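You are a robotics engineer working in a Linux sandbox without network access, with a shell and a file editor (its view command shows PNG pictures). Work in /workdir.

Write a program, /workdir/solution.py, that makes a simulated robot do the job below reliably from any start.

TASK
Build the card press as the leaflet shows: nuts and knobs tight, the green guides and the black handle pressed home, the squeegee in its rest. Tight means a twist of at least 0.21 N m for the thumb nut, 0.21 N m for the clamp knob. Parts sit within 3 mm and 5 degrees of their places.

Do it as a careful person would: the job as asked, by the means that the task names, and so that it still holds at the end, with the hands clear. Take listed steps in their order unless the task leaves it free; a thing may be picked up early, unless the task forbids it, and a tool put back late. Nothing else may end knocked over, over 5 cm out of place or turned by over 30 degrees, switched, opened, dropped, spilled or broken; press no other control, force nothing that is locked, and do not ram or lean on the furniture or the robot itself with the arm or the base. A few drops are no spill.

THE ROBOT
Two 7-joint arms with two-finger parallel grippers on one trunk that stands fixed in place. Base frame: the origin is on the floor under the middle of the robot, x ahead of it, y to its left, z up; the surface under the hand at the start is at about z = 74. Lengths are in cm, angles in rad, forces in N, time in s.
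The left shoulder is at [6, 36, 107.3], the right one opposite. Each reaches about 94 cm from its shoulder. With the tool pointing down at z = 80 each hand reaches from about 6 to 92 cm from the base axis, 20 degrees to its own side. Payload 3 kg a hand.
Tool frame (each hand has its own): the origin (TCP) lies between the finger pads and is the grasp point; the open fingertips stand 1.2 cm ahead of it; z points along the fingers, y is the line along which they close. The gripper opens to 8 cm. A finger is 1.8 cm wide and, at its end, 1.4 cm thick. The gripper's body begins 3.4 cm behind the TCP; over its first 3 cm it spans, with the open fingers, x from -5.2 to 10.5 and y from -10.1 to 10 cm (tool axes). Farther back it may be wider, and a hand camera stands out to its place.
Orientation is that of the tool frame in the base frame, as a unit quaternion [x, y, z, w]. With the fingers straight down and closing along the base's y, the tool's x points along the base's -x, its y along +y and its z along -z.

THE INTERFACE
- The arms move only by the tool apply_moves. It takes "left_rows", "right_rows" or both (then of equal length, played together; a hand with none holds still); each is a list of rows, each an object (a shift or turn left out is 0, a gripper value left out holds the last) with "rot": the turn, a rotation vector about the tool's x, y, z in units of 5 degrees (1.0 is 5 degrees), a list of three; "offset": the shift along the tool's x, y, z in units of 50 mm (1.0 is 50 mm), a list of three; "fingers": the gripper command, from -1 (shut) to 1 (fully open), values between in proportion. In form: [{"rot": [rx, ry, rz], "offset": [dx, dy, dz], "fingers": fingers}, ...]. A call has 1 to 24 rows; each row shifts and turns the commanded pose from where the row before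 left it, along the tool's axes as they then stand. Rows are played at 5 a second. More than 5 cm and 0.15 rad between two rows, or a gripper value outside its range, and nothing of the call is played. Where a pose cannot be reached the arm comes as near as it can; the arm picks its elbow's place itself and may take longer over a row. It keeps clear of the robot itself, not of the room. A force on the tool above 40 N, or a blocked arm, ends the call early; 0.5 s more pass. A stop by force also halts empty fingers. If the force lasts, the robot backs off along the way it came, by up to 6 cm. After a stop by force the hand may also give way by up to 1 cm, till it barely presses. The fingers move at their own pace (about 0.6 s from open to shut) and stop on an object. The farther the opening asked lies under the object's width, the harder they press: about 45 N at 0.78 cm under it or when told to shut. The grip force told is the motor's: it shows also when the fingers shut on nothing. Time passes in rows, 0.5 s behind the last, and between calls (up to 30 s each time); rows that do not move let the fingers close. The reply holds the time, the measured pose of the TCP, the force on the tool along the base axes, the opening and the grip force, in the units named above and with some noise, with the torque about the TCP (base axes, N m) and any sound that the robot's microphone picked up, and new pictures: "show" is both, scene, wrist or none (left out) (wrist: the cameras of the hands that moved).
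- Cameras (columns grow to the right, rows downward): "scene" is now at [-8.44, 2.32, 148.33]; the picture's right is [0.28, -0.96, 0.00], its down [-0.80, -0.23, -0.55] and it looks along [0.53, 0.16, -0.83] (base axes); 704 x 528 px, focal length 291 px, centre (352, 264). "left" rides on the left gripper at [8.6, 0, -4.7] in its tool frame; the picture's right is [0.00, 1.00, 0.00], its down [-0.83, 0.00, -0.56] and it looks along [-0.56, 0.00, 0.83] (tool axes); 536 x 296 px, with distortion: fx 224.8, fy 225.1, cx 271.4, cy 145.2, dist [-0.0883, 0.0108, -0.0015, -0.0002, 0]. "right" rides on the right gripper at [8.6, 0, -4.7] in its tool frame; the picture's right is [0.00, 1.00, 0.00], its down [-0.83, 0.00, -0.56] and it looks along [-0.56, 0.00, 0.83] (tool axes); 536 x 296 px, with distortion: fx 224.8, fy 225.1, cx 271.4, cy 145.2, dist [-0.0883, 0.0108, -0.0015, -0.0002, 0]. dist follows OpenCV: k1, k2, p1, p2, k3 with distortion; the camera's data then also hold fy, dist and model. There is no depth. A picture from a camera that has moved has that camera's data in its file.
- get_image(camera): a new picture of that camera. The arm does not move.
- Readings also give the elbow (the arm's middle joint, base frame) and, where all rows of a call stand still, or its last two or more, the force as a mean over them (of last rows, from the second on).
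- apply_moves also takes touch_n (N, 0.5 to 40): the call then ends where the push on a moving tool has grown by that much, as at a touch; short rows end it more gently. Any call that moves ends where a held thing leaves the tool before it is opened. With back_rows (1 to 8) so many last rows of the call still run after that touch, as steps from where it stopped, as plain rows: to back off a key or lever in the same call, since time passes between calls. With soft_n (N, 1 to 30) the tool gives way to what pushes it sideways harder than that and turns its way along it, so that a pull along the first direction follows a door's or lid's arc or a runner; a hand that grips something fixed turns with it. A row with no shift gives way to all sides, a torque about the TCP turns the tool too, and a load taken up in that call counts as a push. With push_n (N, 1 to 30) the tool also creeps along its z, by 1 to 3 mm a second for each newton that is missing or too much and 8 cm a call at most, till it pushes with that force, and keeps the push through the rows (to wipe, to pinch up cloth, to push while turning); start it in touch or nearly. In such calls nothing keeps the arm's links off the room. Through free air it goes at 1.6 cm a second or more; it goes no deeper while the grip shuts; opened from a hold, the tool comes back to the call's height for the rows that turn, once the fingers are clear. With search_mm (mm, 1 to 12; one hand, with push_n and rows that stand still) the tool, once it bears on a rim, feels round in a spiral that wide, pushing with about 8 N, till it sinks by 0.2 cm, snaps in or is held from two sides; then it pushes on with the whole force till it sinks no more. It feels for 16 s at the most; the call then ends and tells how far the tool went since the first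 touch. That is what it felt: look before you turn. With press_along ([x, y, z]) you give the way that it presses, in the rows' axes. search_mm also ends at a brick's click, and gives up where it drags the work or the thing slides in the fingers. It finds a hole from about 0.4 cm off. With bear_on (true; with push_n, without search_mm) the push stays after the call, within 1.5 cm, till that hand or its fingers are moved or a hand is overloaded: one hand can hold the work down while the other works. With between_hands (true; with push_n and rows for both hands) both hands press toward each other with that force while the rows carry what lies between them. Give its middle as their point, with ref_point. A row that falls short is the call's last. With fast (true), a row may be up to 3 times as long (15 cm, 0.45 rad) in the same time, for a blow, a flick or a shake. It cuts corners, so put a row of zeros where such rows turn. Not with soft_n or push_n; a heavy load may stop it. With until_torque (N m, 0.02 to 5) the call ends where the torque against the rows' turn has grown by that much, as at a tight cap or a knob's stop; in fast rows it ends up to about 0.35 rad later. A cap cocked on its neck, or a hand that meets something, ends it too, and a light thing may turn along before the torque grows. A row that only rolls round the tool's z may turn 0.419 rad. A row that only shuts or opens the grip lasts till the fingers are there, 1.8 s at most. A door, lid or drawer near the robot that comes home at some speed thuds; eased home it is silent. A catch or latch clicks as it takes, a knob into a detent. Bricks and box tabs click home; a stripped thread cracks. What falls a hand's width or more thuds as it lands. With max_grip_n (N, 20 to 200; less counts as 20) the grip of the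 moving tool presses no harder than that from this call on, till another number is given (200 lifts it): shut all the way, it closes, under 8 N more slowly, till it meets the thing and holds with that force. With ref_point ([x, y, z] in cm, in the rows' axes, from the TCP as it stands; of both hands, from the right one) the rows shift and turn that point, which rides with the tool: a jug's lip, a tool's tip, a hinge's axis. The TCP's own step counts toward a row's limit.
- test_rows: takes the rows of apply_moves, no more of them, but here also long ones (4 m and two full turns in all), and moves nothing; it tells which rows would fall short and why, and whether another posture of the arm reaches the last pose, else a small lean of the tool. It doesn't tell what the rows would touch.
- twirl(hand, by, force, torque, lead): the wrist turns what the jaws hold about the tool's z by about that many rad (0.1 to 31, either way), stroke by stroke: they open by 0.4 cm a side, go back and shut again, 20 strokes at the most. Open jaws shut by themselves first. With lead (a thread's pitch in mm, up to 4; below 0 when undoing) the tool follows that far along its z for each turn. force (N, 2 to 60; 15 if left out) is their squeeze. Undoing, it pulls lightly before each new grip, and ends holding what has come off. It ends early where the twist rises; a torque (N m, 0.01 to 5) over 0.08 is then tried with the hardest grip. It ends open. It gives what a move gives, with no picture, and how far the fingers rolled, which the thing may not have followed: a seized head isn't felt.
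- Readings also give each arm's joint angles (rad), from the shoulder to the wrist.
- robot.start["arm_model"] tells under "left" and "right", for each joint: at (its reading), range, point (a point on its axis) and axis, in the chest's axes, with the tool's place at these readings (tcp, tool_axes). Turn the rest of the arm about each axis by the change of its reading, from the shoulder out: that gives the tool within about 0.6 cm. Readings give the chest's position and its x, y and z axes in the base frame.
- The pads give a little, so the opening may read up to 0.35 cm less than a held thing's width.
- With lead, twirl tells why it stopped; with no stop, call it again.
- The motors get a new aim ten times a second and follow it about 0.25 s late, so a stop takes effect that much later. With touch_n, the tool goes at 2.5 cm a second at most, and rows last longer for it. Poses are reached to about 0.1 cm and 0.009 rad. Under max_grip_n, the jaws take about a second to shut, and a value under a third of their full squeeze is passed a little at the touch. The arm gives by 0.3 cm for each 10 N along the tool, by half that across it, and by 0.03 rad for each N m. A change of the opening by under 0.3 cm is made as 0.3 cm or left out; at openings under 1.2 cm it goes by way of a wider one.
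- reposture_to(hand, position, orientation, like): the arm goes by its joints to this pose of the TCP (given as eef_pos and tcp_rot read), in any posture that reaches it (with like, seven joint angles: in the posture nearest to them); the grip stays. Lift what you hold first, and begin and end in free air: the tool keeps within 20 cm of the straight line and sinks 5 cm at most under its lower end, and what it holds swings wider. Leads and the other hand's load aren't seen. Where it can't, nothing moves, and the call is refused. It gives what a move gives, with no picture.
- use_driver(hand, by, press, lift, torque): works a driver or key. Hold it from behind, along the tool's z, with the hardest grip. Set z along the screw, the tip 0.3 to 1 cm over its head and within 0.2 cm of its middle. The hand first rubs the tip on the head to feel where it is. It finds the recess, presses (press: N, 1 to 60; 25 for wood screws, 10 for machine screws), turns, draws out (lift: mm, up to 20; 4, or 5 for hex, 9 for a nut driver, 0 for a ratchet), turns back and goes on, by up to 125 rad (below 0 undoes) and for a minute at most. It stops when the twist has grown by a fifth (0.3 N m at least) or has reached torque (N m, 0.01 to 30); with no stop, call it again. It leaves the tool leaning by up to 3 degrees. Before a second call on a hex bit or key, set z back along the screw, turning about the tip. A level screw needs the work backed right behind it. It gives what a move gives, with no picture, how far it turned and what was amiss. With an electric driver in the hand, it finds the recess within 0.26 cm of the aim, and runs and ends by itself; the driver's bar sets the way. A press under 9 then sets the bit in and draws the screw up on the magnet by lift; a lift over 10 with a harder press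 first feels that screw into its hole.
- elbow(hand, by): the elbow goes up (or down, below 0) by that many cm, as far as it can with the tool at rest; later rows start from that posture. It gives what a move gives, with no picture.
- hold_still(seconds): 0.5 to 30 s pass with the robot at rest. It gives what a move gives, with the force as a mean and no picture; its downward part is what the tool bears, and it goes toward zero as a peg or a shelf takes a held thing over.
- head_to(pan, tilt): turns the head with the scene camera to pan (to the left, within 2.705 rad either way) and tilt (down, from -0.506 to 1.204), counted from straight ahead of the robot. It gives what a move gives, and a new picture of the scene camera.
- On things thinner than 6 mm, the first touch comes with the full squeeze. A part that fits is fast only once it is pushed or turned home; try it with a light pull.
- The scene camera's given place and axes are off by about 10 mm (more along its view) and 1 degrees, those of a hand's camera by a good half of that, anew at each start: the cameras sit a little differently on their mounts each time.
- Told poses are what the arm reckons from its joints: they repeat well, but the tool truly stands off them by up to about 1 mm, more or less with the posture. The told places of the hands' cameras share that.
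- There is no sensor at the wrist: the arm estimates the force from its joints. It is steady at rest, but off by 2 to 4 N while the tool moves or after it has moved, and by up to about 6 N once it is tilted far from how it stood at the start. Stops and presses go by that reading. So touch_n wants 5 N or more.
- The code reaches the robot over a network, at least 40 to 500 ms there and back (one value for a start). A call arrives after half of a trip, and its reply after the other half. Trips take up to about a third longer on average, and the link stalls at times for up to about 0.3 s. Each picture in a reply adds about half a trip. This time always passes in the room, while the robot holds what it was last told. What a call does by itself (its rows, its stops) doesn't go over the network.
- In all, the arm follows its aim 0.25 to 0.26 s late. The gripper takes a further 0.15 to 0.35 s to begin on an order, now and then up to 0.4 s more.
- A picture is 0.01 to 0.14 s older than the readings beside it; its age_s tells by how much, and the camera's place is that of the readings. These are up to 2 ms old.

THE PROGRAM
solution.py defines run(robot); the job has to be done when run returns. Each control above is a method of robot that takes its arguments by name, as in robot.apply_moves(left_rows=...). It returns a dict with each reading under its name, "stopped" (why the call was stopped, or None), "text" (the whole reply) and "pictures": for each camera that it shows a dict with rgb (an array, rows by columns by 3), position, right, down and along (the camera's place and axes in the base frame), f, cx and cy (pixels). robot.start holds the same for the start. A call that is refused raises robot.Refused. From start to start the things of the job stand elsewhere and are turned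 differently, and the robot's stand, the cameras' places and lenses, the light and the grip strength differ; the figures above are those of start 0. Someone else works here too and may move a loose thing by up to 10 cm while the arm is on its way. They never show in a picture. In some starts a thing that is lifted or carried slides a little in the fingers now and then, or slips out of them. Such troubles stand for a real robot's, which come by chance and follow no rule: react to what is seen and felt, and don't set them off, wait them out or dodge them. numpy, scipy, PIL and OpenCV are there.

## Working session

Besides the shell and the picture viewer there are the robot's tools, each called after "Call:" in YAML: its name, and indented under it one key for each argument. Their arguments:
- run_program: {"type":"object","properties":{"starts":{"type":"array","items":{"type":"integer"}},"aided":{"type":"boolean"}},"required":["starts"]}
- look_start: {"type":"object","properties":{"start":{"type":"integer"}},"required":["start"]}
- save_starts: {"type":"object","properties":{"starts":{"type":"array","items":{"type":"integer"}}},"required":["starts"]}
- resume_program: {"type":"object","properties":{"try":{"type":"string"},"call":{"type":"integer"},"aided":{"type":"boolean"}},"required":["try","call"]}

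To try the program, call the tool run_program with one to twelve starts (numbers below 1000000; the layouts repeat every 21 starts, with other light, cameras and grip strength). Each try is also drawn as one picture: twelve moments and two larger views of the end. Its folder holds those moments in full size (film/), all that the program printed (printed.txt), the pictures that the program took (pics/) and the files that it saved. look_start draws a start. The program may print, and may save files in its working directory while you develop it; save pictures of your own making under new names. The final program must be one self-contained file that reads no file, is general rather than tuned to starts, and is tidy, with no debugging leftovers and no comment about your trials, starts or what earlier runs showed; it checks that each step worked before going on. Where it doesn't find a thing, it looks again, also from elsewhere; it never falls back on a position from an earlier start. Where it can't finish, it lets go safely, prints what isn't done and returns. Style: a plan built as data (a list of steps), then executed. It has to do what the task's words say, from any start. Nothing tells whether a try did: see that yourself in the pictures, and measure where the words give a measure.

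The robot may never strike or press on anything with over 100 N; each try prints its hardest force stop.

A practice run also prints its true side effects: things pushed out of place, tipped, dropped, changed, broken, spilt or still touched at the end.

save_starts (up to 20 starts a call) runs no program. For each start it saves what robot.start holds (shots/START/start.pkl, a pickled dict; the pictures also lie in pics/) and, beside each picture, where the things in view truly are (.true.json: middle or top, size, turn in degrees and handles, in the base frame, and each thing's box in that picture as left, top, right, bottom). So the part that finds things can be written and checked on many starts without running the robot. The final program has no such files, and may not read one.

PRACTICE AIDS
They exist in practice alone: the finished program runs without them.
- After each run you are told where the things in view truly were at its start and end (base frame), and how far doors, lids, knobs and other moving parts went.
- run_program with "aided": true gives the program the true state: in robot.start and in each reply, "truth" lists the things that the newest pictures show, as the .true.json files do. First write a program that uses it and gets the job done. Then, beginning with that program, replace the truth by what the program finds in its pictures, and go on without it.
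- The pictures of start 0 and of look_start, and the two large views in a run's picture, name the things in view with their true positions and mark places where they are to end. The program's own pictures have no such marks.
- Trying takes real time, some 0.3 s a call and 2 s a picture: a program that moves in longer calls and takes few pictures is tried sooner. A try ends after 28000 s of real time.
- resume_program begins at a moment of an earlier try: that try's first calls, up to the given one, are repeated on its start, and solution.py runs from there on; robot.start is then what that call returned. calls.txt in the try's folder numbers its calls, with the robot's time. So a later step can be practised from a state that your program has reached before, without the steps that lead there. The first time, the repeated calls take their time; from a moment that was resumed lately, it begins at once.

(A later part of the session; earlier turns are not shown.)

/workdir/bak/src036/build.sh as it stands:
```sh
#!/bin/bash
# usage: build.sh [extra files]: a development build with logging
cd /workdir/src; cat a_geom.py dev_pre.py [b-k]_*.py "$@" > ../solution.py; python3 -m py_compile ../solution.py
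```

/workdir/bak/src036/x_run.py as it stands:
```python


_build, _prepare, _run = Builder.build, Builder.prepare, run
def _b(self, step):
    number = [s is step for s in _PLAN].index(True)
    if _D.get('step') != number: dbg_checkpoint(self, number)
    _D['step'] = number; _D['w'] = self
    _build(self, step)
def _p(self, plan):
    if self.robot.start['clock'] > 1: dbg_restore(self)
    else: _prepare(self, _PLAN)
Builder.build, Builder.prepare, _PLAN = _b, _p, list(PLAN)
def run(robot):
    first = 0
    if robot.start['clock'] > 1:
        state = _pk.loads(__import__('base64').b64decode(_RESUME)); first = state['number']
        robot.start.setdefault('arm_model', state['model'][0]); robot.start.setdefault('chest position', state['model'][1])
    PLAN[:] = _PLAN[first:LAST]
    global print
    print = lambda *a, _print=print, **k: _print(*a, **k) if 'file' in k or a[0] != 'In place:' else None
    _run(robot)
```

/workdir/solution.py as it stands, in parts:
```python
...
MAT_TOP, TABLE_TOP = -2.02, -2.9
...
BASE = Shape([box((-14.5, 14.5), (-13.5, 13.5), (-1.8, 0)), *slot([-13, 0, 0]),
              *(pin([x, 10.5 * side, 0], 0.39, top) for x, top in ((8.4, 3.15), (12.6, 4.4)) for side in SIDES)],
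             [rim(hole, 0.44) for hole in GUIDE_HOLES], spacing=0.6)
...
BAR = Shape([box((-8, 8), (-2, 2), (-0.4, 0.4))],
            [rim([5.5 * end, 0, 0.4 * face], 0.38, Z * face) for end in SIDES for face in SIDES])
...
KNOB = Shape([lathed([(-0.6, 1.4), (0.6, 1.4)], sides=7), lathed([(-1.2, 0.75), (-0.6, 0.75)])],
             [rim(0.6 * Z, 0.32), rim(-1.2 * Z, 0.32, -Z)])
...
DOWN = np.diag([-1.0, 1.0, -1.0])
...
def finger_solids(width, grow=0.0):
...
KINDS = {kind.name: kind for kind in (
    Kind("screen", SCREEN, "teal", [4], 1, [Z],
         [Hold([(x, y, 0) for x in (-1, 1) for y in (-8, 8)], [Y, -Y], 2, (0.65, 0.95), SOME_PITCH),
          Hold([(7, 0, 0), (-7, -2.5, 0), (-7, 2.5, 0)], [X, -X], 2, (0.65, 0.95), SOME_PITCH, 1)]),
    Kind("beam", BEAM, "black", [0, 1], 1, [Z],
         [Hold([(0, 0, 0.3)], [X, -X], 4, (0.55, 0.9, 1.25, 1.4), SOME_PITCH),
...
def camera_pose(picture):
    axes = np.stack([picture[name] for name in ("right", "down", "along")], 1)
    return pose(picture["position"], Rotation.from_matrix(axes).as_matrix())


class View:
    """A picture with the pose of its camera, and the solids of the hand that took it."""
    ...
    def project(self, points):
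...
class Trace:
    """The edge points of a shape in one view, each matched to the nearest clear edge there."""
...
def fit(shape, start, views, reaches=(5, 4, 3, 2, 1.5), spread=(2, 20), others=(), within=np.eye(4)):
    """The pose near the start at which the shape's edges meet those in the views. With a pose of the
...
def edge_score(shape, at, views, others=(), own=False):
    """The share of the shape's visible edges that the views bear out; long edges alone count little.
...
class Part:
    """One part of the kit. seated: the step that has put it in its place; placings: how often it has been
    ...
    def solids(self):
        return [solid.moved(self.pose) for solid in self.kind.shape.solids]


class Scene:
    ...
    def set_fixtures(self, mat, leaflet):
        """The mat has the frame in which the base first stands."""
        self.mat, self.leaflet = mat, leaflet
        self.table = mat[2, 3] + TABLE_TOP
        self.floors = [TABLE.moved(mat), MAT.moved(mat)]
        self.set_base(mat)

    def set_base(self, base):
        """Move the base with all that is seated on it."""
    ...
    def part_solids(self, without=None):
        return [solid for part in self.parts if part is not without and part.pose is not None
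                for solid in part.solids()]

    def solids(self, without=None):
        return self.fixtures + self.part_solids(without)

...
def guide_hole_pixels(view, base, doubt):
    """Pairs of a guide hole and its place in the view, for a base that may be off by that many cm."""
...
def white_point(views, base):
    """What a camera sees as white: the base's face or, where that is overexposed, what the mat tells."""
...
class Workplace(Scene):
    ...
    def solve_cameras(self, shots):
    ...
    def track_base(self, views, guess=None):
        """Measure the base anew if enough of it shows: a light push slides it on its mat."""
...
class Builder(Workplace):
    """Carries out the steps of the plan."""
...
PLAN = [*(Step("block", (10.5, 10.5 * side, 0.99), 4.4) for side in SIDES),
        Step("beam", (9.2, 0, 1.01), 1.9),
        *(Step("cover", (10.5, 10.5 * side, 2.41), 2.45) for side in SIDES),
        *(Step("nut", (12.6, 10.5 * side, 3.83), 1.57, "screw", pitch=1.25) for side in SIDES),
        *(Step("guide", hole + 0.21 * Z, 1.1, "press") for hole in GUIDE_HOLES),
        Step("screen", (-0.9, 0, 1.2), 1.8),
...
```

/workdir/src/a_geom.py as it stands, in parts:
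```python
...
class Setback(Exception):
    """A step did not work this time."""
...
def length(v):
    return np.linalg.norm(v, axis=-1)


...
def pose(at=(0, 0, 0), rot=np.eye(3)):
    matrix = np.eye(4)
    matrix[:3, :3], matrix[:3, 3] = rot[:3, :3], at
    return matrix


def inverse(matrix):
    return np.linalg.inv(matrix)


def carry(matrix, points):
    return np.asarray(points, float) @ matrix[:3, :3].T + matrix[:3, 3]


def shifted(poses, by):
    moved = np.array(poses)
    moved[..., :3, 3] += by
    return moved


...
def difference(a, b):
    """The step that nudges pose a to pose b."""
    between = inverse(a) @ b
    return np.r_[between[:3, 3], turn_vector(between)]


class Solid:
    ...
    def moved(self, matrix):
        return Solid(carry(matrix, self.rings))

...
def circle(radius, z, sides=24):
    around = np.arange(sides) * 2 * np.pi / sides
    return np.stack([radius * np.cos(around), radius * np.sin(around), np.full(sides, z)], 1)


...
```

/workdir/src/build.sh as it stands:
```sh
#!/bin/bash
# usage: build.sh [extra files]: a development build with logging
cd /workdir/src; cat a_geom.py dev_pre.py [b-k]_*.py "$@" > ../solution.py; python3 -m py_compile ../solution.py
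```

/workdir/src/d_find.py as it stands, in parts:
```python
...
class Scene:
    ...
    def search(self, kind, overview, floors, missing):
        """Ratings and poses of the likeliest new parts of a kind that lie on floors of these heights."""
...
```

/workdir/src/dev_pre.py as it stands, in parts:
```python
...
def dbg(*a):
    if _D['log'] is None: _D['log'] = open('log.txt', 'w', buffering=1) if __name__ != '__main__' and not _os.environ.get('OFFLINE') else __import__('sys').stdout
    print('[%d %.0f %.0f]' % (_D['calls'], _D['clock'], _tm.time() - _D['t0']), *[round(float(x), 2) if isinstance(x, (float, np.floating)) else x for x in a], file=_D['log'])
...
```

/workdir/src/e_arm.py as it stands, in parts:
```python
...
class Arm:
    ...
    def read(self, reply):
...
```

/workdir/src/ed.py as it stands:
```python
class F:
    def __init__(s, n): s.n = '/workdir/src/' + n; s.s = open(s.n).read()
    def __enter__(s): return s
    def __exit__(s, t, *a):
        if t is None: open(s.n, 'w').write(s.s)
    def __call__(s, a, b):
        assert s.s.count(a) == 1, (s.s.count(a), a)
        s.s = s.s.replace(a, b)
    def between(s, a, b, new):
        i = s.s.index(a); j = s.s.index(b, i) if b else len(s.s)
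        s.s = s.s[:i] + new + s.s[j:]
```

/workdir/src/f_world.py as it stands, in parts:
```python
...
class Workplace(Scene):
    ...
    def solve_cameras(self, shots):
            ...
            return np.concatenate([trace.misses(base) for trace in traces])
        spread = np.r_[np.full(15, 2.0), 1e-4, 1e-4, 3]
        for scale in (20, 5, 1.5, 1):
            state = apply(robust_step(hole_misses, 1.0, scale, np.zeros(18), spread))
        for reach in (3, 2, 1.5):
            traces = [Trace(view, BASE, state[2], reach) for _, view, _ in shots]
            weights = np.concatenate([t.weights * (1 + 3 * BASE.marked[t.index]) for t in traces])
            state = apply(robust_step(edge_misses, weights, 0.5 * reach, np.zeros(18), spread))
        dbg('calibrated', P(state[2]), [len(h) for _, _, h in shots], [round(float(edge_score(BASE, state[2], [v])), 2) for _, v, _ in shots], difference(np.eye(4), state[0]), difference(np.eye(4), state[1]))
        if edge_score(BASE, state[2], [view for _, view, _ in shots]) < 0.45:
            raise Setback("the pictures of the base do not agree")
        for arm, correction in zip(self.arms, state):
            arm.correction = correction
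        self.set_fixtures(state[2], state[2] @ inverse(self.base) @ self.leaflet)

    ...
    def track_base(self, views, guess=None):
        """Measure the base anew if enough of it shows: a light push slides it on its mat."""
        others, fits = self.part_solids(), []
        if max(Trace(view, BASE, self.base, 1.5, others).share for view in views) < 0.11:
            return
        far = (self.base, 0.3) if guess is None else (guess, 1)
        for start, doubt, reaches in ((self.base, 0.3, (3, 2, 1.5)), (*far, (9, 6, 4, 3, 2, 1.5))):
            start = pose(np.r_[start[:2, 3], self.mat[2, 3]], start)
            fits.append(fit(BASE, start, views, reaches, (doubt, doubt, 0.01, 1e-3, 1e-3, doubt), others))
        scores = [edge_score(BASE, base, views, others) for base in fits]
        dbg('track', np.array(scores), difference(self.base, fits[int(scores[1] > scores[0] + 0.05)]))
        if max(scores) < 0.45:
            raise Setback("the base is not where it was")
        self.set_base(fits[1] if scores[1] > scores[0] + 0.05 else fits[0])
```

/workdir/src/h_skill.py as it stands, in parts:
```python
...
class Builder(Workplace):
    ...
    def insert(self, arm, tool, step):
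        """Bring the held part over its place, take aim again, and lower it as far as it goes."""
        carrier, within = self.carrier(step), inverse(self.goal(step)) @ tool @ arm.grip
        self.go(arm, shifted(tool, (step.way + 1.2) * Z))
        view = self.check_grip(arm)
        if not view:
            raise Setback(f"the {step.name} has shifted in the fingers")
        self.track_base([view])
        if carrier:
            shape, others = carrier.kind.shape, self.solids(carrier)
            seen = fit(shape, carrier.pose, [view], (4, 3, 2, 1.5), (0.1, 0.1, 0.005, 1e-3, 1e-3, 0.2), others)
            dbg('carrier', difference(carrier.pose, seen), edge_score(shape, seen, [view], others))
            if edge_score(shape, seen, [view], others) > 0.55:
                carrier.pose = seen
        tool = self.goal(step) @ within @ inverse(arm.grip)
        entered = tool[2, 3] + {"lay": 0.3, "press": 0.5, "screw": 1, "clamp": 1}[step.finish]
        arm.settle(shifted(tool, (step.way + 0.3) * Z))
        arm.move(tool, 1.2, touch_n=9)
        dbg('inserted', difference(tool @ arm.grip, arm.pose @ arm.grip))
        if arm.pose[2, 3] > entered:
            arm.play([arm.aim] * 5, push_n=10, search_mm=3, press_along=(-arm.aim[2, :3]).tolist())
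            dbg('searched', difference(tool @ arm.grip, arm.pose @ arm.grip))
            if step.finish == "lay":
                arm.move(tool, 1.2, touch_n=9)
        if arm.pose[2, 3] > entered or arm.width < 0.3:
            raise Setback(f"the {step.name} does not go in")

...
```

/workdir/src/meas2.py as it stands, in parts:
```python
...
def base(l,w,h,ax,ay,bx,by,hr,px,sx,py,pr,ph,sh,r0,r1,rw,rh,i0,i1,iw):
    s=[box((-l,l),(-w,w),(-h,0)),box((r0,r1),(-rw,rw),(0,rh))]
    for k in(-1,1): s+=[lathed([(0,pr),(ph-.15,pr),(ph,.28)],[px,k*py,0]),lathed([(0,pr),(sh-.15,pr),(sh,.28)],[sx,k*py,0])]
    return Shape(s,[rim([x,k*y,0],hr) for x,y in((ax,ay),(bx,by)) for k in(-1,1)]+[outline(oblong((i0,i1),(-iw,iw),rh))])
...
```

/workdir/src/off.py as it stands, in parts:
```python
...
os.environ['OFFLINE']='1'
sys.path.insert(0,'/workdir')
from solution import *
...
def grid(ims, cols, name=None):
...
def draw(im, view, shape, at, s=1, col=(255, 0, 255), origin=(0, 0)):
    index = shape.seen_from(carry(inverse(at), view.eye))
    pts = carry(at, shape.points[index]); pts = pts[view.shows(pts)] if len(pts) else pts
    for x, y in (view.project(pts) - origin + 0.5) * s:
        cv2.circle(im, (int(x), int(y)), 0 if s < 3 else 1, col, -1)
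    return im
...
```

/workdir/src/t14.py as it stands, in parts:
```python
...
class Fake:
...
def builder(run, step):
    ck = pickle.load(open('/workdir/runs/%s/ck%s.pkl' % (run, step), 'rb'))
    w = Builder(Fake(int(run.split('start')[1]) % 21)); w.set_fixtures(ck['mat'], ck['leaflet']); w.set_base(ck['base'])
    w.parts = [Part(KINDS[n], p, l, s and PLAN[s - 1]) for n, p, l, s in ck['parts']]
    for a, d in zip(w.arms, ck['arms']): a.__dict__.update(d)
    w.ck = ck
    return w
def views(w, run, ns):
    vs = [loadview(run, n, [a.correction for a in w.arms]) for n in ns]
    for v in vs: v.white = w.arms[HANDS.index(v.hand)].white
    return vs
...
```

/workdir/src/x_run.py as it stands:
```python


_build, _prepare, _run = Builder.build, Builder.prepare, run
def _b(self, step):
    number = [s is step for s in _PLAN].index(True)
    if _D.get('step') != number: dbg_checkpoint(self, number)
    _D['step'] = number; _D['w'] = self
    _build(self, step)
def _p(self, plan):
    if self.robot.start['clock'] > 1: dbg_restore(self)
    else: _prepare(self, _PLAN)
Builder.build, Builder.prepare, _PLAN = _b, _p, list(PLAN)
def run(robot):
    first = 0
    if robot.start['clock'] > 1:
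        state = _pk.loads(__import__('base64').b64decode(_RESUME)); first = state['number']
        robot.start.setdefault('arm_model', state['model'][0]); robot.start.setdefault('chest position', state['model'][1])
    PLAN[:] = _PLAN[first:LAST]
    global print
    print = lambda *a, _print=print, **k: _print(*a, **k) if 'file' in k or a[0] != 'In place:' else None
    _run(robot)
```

Call:
resume_program:
  try: "036_start417"
  call: 533
  aided: true

```text
start 417: the program ran to its end; ended at 1538 s after 1 calls; force stops 0; side effects: press knob1 is still touched; picture: runs/038_start417/film.png
truly, at the start (base frame, cm): bearing block middle [44.1, -1.4, 75.2], turned 67.0 degrees; bearing cover middle [73.7, -25.4, 75.2], turned 119.0 degrees; bearing block middle [63.2, -8.9, 75.9], turned 3.0 degrees; bearing cover middle [54.2, -22.5, 75.3], turned -172.0 degrees; hinge beam middle [56.5, 47.0, 77.1], turned -90.0 degrees; small screen middle [71.0, 47.0, 76.3], turned -90.0 degrees; clamp bar middle [76.0, -11.0, 75.3], turned -90.0 degrees; card squeegee middle [50.0, 47.0, 77.8], turned -90.0 degrees; thumb nut middle [58.0, 0.0, 75.6], turned -90.0 degrees; thumb nut middle [53.9, -4.7, 75.6], turned 67.0 degrees; clamp knob middle [85.5, -18.3, 74.9], turned 86.0 degrees; clamp knob middle [63.7, -24.8, 75.8], turned -96.0 degrees; screen guide middle [44.6, 5.9, 75.1], turned 155.0 degrees; screen guide middle [57.8, -10.7, 76.0], turned 144.0 degrees; screen guide middle [50.7, -28.1, 75.1], turned -29.0 degrees; screen guide middle [68.5, -16.1, 76.0], turned -168.0 degrees
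truly, at the end (base frame, cm): bearing block middle [73.9, 28.4, 77.9], turned 90.0 degrees; bearing cover middle [73.9, 28.4, 79.3], turned 90.0 degrees; bearing block middle [73.9, 7.5, 77.9], turned -90.0 degrees; bearing cover middle [73.9, 7.4, 79.3], turned 90.0 degrees; hinge beam middle [71.5, 17.8, 79.1], turned -90.0 degrees; small screen middle [62.6, 17.8, 78.7], turned -90.0 degrees; clamp bar middle [71.3, 17.8, 79.3], turned 90.0 degrees; card squeegee middle [50.0, 47.0, 77.8], turned -90.0 degrees; thumb nut middle [76.0, 7.4, 80.5], turned -169.0 degrees; thumb nut middle [76.0, 28.4, 80.5], turned 27.0 degrees; clamp knob middle [85.5, -18.3, 74.9], turned 86.0 degrees; clamp knob middle [70.4, 12.2, 81.6], turned -92.0 degrees; screen guide middle [53.7, 12.5, 77.4], turned -17.0 degrees; screen guide middle [57.9, 27.7, 77.4], turned -162.0 degrees; screen guide middle [57.9, 8.1, 77.4], turned 46.0 degrees; screen guide middle [53.7, 23.5, 77.4], turned 161.0 degrees
clock: 1536.4
left_eef_pos: [70.4, 12.18, 82.27]
left_tcp_rot: [0.133, 0.991, -0.001, -0.001]
left_ft_force: [-0.3, -0.9, -1.0]
left_ft_torque: [0.1, 0.05, 0.28]
left_grip_width: 2.65
left_gripper_force: 29.8
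left_joint angles: [0.297, 0.742, 0.065, 1.639, -0.063, 0.764, 0.122]
left_elbow: [32.1, 27.51, 125.0]
right_eef_pos: [39.98, -58.09, 104.01]
right_tcp_rot: [-0.001, 1.0, -0.001, 0.0]
right_ft_force: [-0.5, -1.2
[{'name': 'hinge beam', 'centre': [71.5, 17.8, 79.1], 'size': [23.4, 6.2, 4.4], 'yaw': -90.0, 'tilt': 0, 'foot_top_z': [76.9, 81.3]}, {'name': 'clamp bar', 'centre': [71.3, 17.8, 79.3], 'size': [16.0, 4.0, 0.9], 'yaw': 90.0, 'tilt': 0, 'foot_top_z': [78.9, 79.8]}, {'name': 'clamp knob', 'centre': [85.5, -18.3, 74.9], 'size': [2.8, 2.8, 1.8], 'yaw': 86.0, 'tilt': 0, 'foot_top_z': [74.0, 75.8]}, {'name': 'clamp knob', 'centre': [70.4, 12.2, 81.6], 'size': [2.8, 2.8, 1.8], 'yaw': -92.0, 'tilt': 1, 'foot_top_z': [80.6, 82.5]}]
```

```bash
cd /workdir; cp bak/solution_036.py solution.py; cmp solution.py runs/036_start417/solution.py && echo restored; ls runs/038*/pics
```

```text
restored
591_left.json
591_left.png
591_scene.json
591_scene.png
```

```bash
cd /workdir/src; export OMP_NUM_THREADS=1 OPENBLAS_NUM_THREADS=1; mkdir -p ../dev; cat a_geom.py dev_pre.py [b-k]_*.py > ../dev/solution.py; sed -i "s#sys.path.insert(0,'/workdir')#sys.path.insert(0,'/workdir/dev')#" off.py
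cat > t37.py <<'E'
from t14 import *
solution.dbg = lambda *a: print(*a) if a[0] in ('track','calibrated','carrier') else 0
solution.dbg_measure = solution.dbg_alt = lambda *a: 0
np.set_printoptions(precision=2, suppress=True)
def load(w, f, width=8):
    j=json.load(open(f[:-3]+'json')); j['rgb']=cv2.imread(f)[...,::-1]; arm=w.arms['right' in f.split('/')[-1]]
    tool=camera_pose(j)@inverse(arm.mount); v=View(j,arm.correction,[s.moved(tool) for s in finger_solids(width,.15)],arm.white); v.raw=j['rgb'].copy(); v.tool=tool
    return arm,v
def calibrated(run, xy):
    w=Builder(Fake(int(run.split('start')[1])%21)); b=pose([*xy,76.9]); w.set_fixtures(b,b@pose([16,0,TABLE_TOP]))
    fs=sorted(glob.glob('/workdir/runs/%s/pics/0*.png'%run))[4:34]
    shots=[(a,v,guide_hole_pixels(v,b,4.5)) for a,v in (load(w,f) for f in fs[:12])]
    for a in w.arms: a.white=white_point([v for t,v,_ in shots if t is a],b)
    w.solve_cameras(shots); w.solve_cameras(shots+[(a,v,guide_hole_pixels(v,w.base,.6)) for a,v in (load(w,f) for f in fs[12:])])
    return w
if __name__=='__main__':
    run='036_start417'; w=calibrated(run,(63.5,18))
    w.set_base(shifted(w.base,[-.1,-.07,0])); b0=w.base
    w.parts=[Part(KINDS[s.name],shifted(w.base@s.place,[0,-.12*(s.name in('beam','bar','screen')),0]),None,s) for s in PLAN[:13]]
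    arm,v=load(w,'/workdir/runs/%s/pics/587_left.png'%run,2.65)
    knob=v.tool@pose([0,0,.45],DOWN); v.hand_solids+=[s.moved(knob) for s in KNOB.solids]
    print('share',Trace(v,BASE,w.base,1.5,w.part_solids()).share)
    bar=w.parts[12]; rng=np.random.default_rng(0)
    for k in range(8):
        w.set_base(shifted(b0,np.r_[rng.normal(0,.05,2),0])); w.track_base([v]); w.set_base(b0)
        start=shifted(bar.pose,np.r_[rng.normal(0,.06,2),0]); o=w.solids(bar)
        seen=fit(BAR,start,[v],(4,3,2,1.5),(0.1,0.1,0.005,1e-3,1e-3,0.2),o); print('   bar',(seen-bar.pose)[:3,3],round(edge_score(BAR,seen,[v],o),2))
    im=cv2.resize(v.raw,None,fx=2,fy=2,interpolation=cv2.INTER_CUBIC)
    t=Trace(v,BASE,w.base,1.5,w.part_solids())
    for x,y in (v.project(carry(w.base,t.points))+.5)*2: cv2.circle(im,(int(x),int(y)),1,(255,0,255),-1)
    draw(im,v,BAR,bar.pose,2,(0,255,0)); grid([im],1,'a')
E
python3 t37.py
```

```text
calibrated [63.55 17.92 76.92] tilt 0.0/-66 yaw -0.4 [4, 4, 4, 3, 4, 4, 4, 4, 4, 3, 4, 4] [0.8, 0.72, 0.89, 0.71, 0.75, 0.67, 0.81, 0.63, 0.76, 0.77, 0.78, 0.41] [-0.34 -0.4  -0.24 -0.76 -0.53  0.56] [-0.13 -0.13 -0.04 -0.26 -0.18  0.53]
calibrated [63.54 17.97 76.91] tilt 0.0/-32 yaw -0.0 [4, 4, 4, 3, 4, 4, 4, 4, 4, 3, 4, 4, 4, 4, 0, 0, 0, 4, 0, 0, 0, 0, 0, 0, 0, 0, 4, 4, 4, 0] [0.8, 0.78, 0.9, 0.69, 0.83, 0.71, 0.8, 0.55, 0.74, 0.74, 0.75, 0.35, 0.81, 0.82, 0.69, 0.81, 0.8, 0.77, 0.73, 0.77, 0.0, 0.87, 0.83, 0.0, 0.89, 0.88, 0.8, 0.78, 0.84, 0.78] [-0.41 -0.42 -0.26 -0.81 -0.35  0.22] [-0.15 -0.12 -0.04 -0.21 -0.08  0.18]
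share 0.16766009276646457
track [0.75 0.82] [-0.83 -0.02 -0.   -0.    0.   -0.04]
   bar [ 0.06 -0.03  0.  ] 0.55
track [0.75 0.83] [-0.8  -0.04 -0.   -0.    0.   -0.04]
   bar [ 0.05 -0.02  0.  ] 0.55
track [0.75 0.83] [-0.79  0.04 -0.   -0.    0.   -0.04]
   bar [ 0.02 -0.01  0.  ] 0.57
track [0.75 0.9 ] [-0.71 -0.02 -0.   -0.    0.   -0.04]
   bar [ 0.02 -0.02  0.  ] 0.57
track [0.76 0.83] [-0.8  -0.01 -0.   -0.    0.   -0.04]
   bar [ 0.05 -0.02  0.  ] 0.55
track [0.75 0.82] [-0.82 -0.09 -0.   -0.    0.   -0.04]
   bar [ 0.02 -0.01  0.  ] 0.57
track [0.75 0.75] [-0.05 -0.03 -0.    0.    0.   -0.09]
   bar [ 0.02 -0.02  0.  ] 0.57
track [0.75 0.83] [-0.8  -0.04 -0.   -0.    0.   -0.04]
   bar [ 0.02 -0.02  0.  ] 0.57
```

View /workdir/v/a.png

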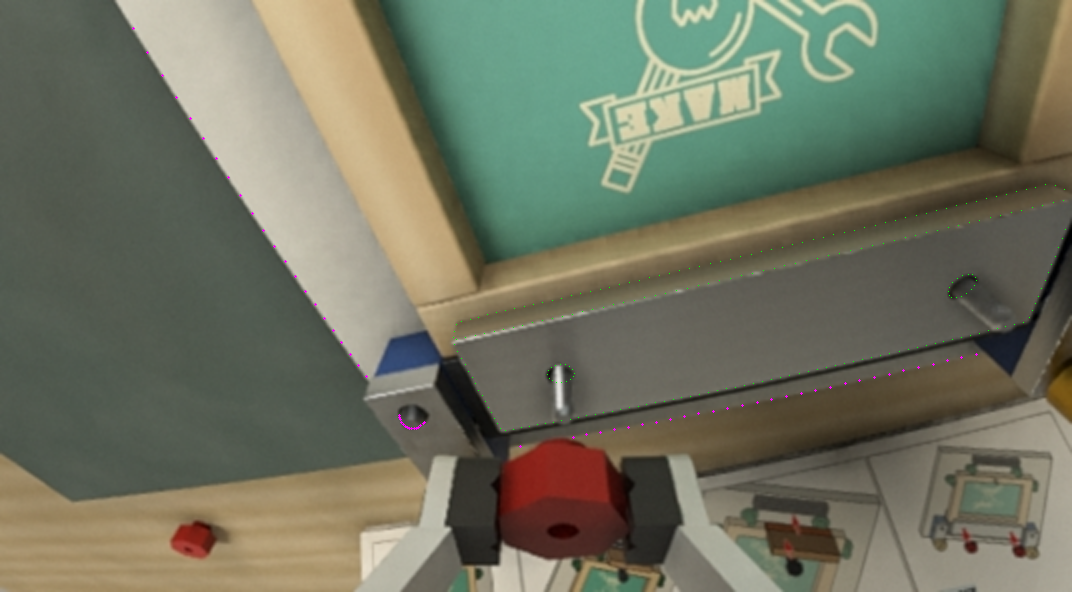

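```bash
cd /workdir/src; cat > t38.py <<'E'
import glob,re,numpy as np
A=[]
for f in sorted(glob.glob('/workdir/runs/0[123]*/log.txt')):
    if int(f.split('/')[3][:3])<18: continue
    L=open(f).read().split('\n'); step=None
    for i,l in enumerate(L):
        m=re.search(r'=== STEP \d+ (\w+)',l)
        if m: step=m[1]
        m=re.search(r'^\[(\d+).*\] track \[([^\]]*)\] \[([^\]]*)\]',l)
        if m:
            s=np.array(m[2].split(),float); d=np.array(m[3].split(),float)
            if len(s)==2: A.append((s[0],s[1],np.hypot(*d[:2]).round(2),d[5],f.split('/')[3],m[1],step,L[i+1].split('] ')[1].split()[0] if '] ' in L[i+1] else ''))
print(len(A),np.percentile([a[0] for a in A],[0.2,1,5,20,50]))
print('far chosen'); [print(*a) for a in A if a[1]>a[0]+.05]
print('big near'); [print(*a) for a in A if a[1]<=a[0]+.05 and (a[2]>.25 or a[0]<.52)]
E
python3 t38.py
```

```text
1769 [0.43112 0.6068  0.7     0.77    0.82   ]
far chosen
0.34 0.88 0.24 -0.07 018_start4 437 guide l
0.3 0.84 0.19 -0.12 018_start7 1162 squeegee l
0.24 0.82 0.28 -0.01 020_start23 429 guide measure
0.74 0.8 0.16 0.11 034_start407 300 guide l
0.31 0.67 0.5 -0.02 034_start411 636 squeegee l
0.6 0.85 0.49 0.03 034_start411 644 squeegee measure
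big near
0.8 0.8 0.36 0.39 018_start12 329 cover found
0.74 0.74 0.26 0.05 020_start23 416 guide r
0.68 0.68 0.36 -0.07 032_start346 137 beam measure
0.51 0.55 0.15 0.44 032_start346 538 knob measure
0.51 0.55 0.04 0.14 032_start346 552 knob measure
0.6 0.61 0.31 -0.11 032_start346 606 knob measure
```

```bash
cd /workdir/src; export OMP_NUM_THREADS=1 OPENBLAS_NUM_THREADS=1; python3 - <<'E'
from ed import F
with F('f_world.py') as r:
    r('''        """Measure the base anew if enough of it shows: a light push slides it on its mat."""
        others, fits = self.part_solids(), []
        if max(Trace(view, BASE, self.base, 1.5, others).share for view in views) < 0.11:
            return
''','''        """Measure the base anew if enough of it shows: a light push slides it on its mat. Edges that a fit
        puts out of sight count against it."""
        others, fits = self.part_solids(), []

        def shown(base):
            return max(Trace(view, BASE, base, 1.5, others).share for view in views)
        expected = shown(self.base)
        if expected < 0.11:
            return
''')
    r('''        scores = [edge_score(BASE, base, views, others) for base in fits]
''','''        scores = [edge_score(BASE, base, views, others) * min(1, shown(base) / expected + 0.1) for base in fits]
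''')
    r('''fits[int(scores[1] > scores[0] + 0.05)]''','''fits[int(scores[1] > scores[0] + 0.12)]''')
    r('''fits[1] if scores[1] > scores[0] + 0.05 else''','''fits[1] if scores[1] > scores[0] + 0.12 else''')
with F('h_skill.py') as r:
    r('''"screw": 1, "clamp": 1}''','''"screw": 1, "clamp": 0.82}''')
E
cat a_geom.py dev_pre.py [b-k]_*.py > ../dev/solution.py; python3 t37.py | grep track; grep -n "^NUT\|^KNOB" -A2 b_model.py | cut -c1-150
python3 - <<'E'
import glob,re,numpy as np
A=[]
for f in sorted(glob.glob('/workdir/runs/0[23]*/log.txt')):
    for l in open(f):
        m=re.search(r'=== STEP \d+ (\w+)',l)
        if m: step=m[1]
        m=re.search(r'^\[(\d+).*\] carrier \[([^\]]*)\] ([\d.]+)',l)
        if m: d=np.array(m[2].split(),float); A.append((np.hypot(*d[:2]).round(2),d[:2],m[3],step,f.split('/')[3],m[1]))
A.sort(key=lambda a:-a[0]); print(len(A)); [print(*a) for a in A[:6]]
E
echo "LAST = 17" > x_opt.py; ./build.sh x_run.py x_opt.py
```

```text
track [0.75 0.82] [-0.01 -0.02 -0.    0.   -0.   -0.1 ]
track [0.75 0.83] [ 0.02 -0.04  0.    0.   -0.   -0.1 ]
track [0.75 0.83] [ 0.03  0.04 -0.    0.   -0.   -0.1 ]
track [0.75 0.9 ] [-0.71 -0.02 -0.   -0.    0.   -0.04]
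track [0.76 0.83] [ 0.02 -0.01  0.    0.   -0.   -0.1 ]
track [0.75 0.82] [ 0.   -0.09  0.    0.    0.   -0.1 ]
track [0.75 0.75] [-0.05 -0.03 -0.    0.    0.   -0.09]
track [0.75 0.83] [ 0.02 -0.04  0.    0.    0.   -0.1 ]
41:NUT = Shape([lathed([(-0.5, 1.38), (0.5, 1.38)]), lathed([(-1, 0.82), (-0.5, 0.82)])],
42-            [rim(0.5 * Z, 0.44), rim(-Z, 0.44, -Z)])
43:KNOB = Shape([lathed([(-0.6, 1.4), (0.6, 1.4)], sides=7), lathed([(-1.2, 0.75), (-0.6, 0.75)])],
44-             [rim(0.6 * Z, 0.32), rim(-1.2 * Z, 0.32, -Z)])
45-GUIDE = Shape([lathed([(-0.2, 1.29), (0.2, 1.29)]), lathed([(0.2, 0.7), (1.4, 0.7), (2, 0.5)]),
162
0.24 [-0.18  0.16] 0.49 knob 030_start26 603
0.23 [ 0.21 -0.09] 0.46 knob 029_start26 661
0.23 [0.06 0.22] 0.75 handle 031_start336 604
0.22 [ 0.17 -0.14] 0.46 handle 020_start30 531
0.22 [-0.2   0.08] 0.71 handle 034_start411 520
0.21 [-0.13  0.16] 0.76 knob 026_start181 497
```

```bash
cd /workdir/src; export OMP_NUM_THREADS=1 OPENBLAS_NUM_THREADS=1; cp ../bak/src036/f_world.py f_world.py; python3 - <<'E'
from ed import F
with F('f_world.py') as r:
    r('''    def track_base(self, views, guess=None):
''','''    def support(self, base, views):
        """How much the views show of the base, and of all that is seated on it, if it were at this pose."""
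        things = [(part.kind.shape, part.pose, self.solids(part)) for part in self.parts if part.seated]
        return sum(Trace(view, shape, base @ inverse(self.base) @ at, 1.5, others).support.sum()
                   for shape, at, others in [(BASE, self.base, self.part_solids()), *things] for view in views)

    def track_base(self, views, guess=None):
''')
    r('''        dbg('track', np.array(scores), difference(self.base, fits[int(scores[1] > scores[0] + 0.05)]))
        if max(scores) < 0.45:
            raise Setback("the base is not where it was")
        self.set_base(fits[1] if scores[1] > scores[0] + 0.05 else fits[0])''','''        slid = int(scores[1] > scores[0] + 0.05 and self.support(fits[1], views) > self.support(fits[0], views))
        dbg('track', np.array(scores), difference(self.base, fits[slid]), scores[1] > scores[0] + 0.05 and [self.support(f, views) for f in fits])
        if scores[slid] < 0.45:
            raise Setback("the base is not where it was")
        self.set_base(fits[slid])''')
E
cat a_geom.py dev_pre.py [b-k]_*.py > ../dev/solution.py; python3 t37.py | grep track | sed 's/np.float64//g' | cut -c1-130
cat > t39.py <<'E'
# true slides: believe the base elsewhere and see whether tracking gets back
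from t14 import *
import re
solution.dbg = lambda *a: 0
rng=np.random.default_rng(1); R=[]
for run in ('034_start412','034_start414','034_start415'):
    L=open('/workdir/runs/%s/log.txt'%run).read().split('\n')
    for step in (3,7,11,13,15,16):
        w=builder(run,step); i=[k for k,l in enumerate(L) if '=== STEP %d '%step in l][0]
        ns=[int(m[1]) for l in L[:i] for m in [re.search(r' v(\d+) ',l)] if m][-2:]
        V=views(w,run,ns); b0=w.base
        for size in (0,.3,.6):
            for k in range(2):
                a=rng.uniform(0,6.28); w.set_base(shifted(b0,[size*np.cos(a),size*np.sin(a),0]))
                try: w.track_base(V); e=length((w.base-b0)[:2,3])
                except Setback: e=9
                R.append((size,e)); w.set_base(b0)
for s in (0,.3,.6): print(s,np.sort([e for z,e in R if z==s]).round(2)[-14:])
E
python3 t39.py
```

```text
track [0.75 0.82] [-0.01 -0.02 -0.    0.   -0.   -0.1 ] [(342.604813711507), (201.64299851529728)]
track [0.75 0.83] [ 0.02 -0.04  0.    0.   -0.   -0.1 ] [(340.20808806542595), (197.15416496663622)]
track [0.75 0.83] [ 0.03  0.04 -0.    0.   -0.   -0.1 ] [(343.9356571152196), (200.02024512078265)]
track [0.75 0.9 ] [ 0.11 -0.02  0.    0.   -0.   -0.1 ] [(333.44495453507363), (199.97888973674273)]
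track [0.76 0.83] [ 0.02 -0.01  0.    0.   -0.   -0.1 ] [(343.56902025729596), (201.39135102558473)]
track [0.75 0.82] [ 0.   -0.09  0.    0.    0.   -0.1 ] [(334.4586146663887), (198.30217090314756)]
track [0.75 0.75] [-0.05 -0.03 -0.    0.    0.   -0.09] False
track [0.75 0.83] [ 0.02 -0.04  0.    0.    0.   -0.1 ] [(339.88755966468466), (197.11563170403852)]
0 [0.   0.   0.   0.   0.   0.   0.   0.   0.   0.   0.   0.   0.01 0.01]
0.3 [0.   0.   0.   0.   0.   0.   0.01 0.01 0.01 0.01 0.01 0.02 0.03 0.43]
0.6 [0.   0.   0.01 0.01 0.02 0.02 0.45 0.46 0.47 0.48 0.52 9.   9.   9.  ]
```

```bash
cd /workdir/src; export OMP_NUM_THREADS=1 OPENBLAS_NUM_THREADS=1; sed 's/^rng=/import itertools as it; _c=it.count(); Builder.support=lambda *a: next(_c)\nrng=/' t39.py > t39b.py; python3 t39b.py; echo "LAST = 17" > x_opt.py; ./build.sh x_run.py x_opt.py
```

```text
0 [0.   0.   0.   0.   0.   0.   0.   0.   0.   0.   0.   0.   0.01 0.01]
0.3 [0.01 0.03 0.09 0.17 0.17 0.25 0.28 0.3  0.31 0.33 0.36 0.39 0.4  0.43]
0.6 [9. 9. 9. 9. 9. 9. 9. 9. 9. 9. 9. 9. 9. 9.]
```

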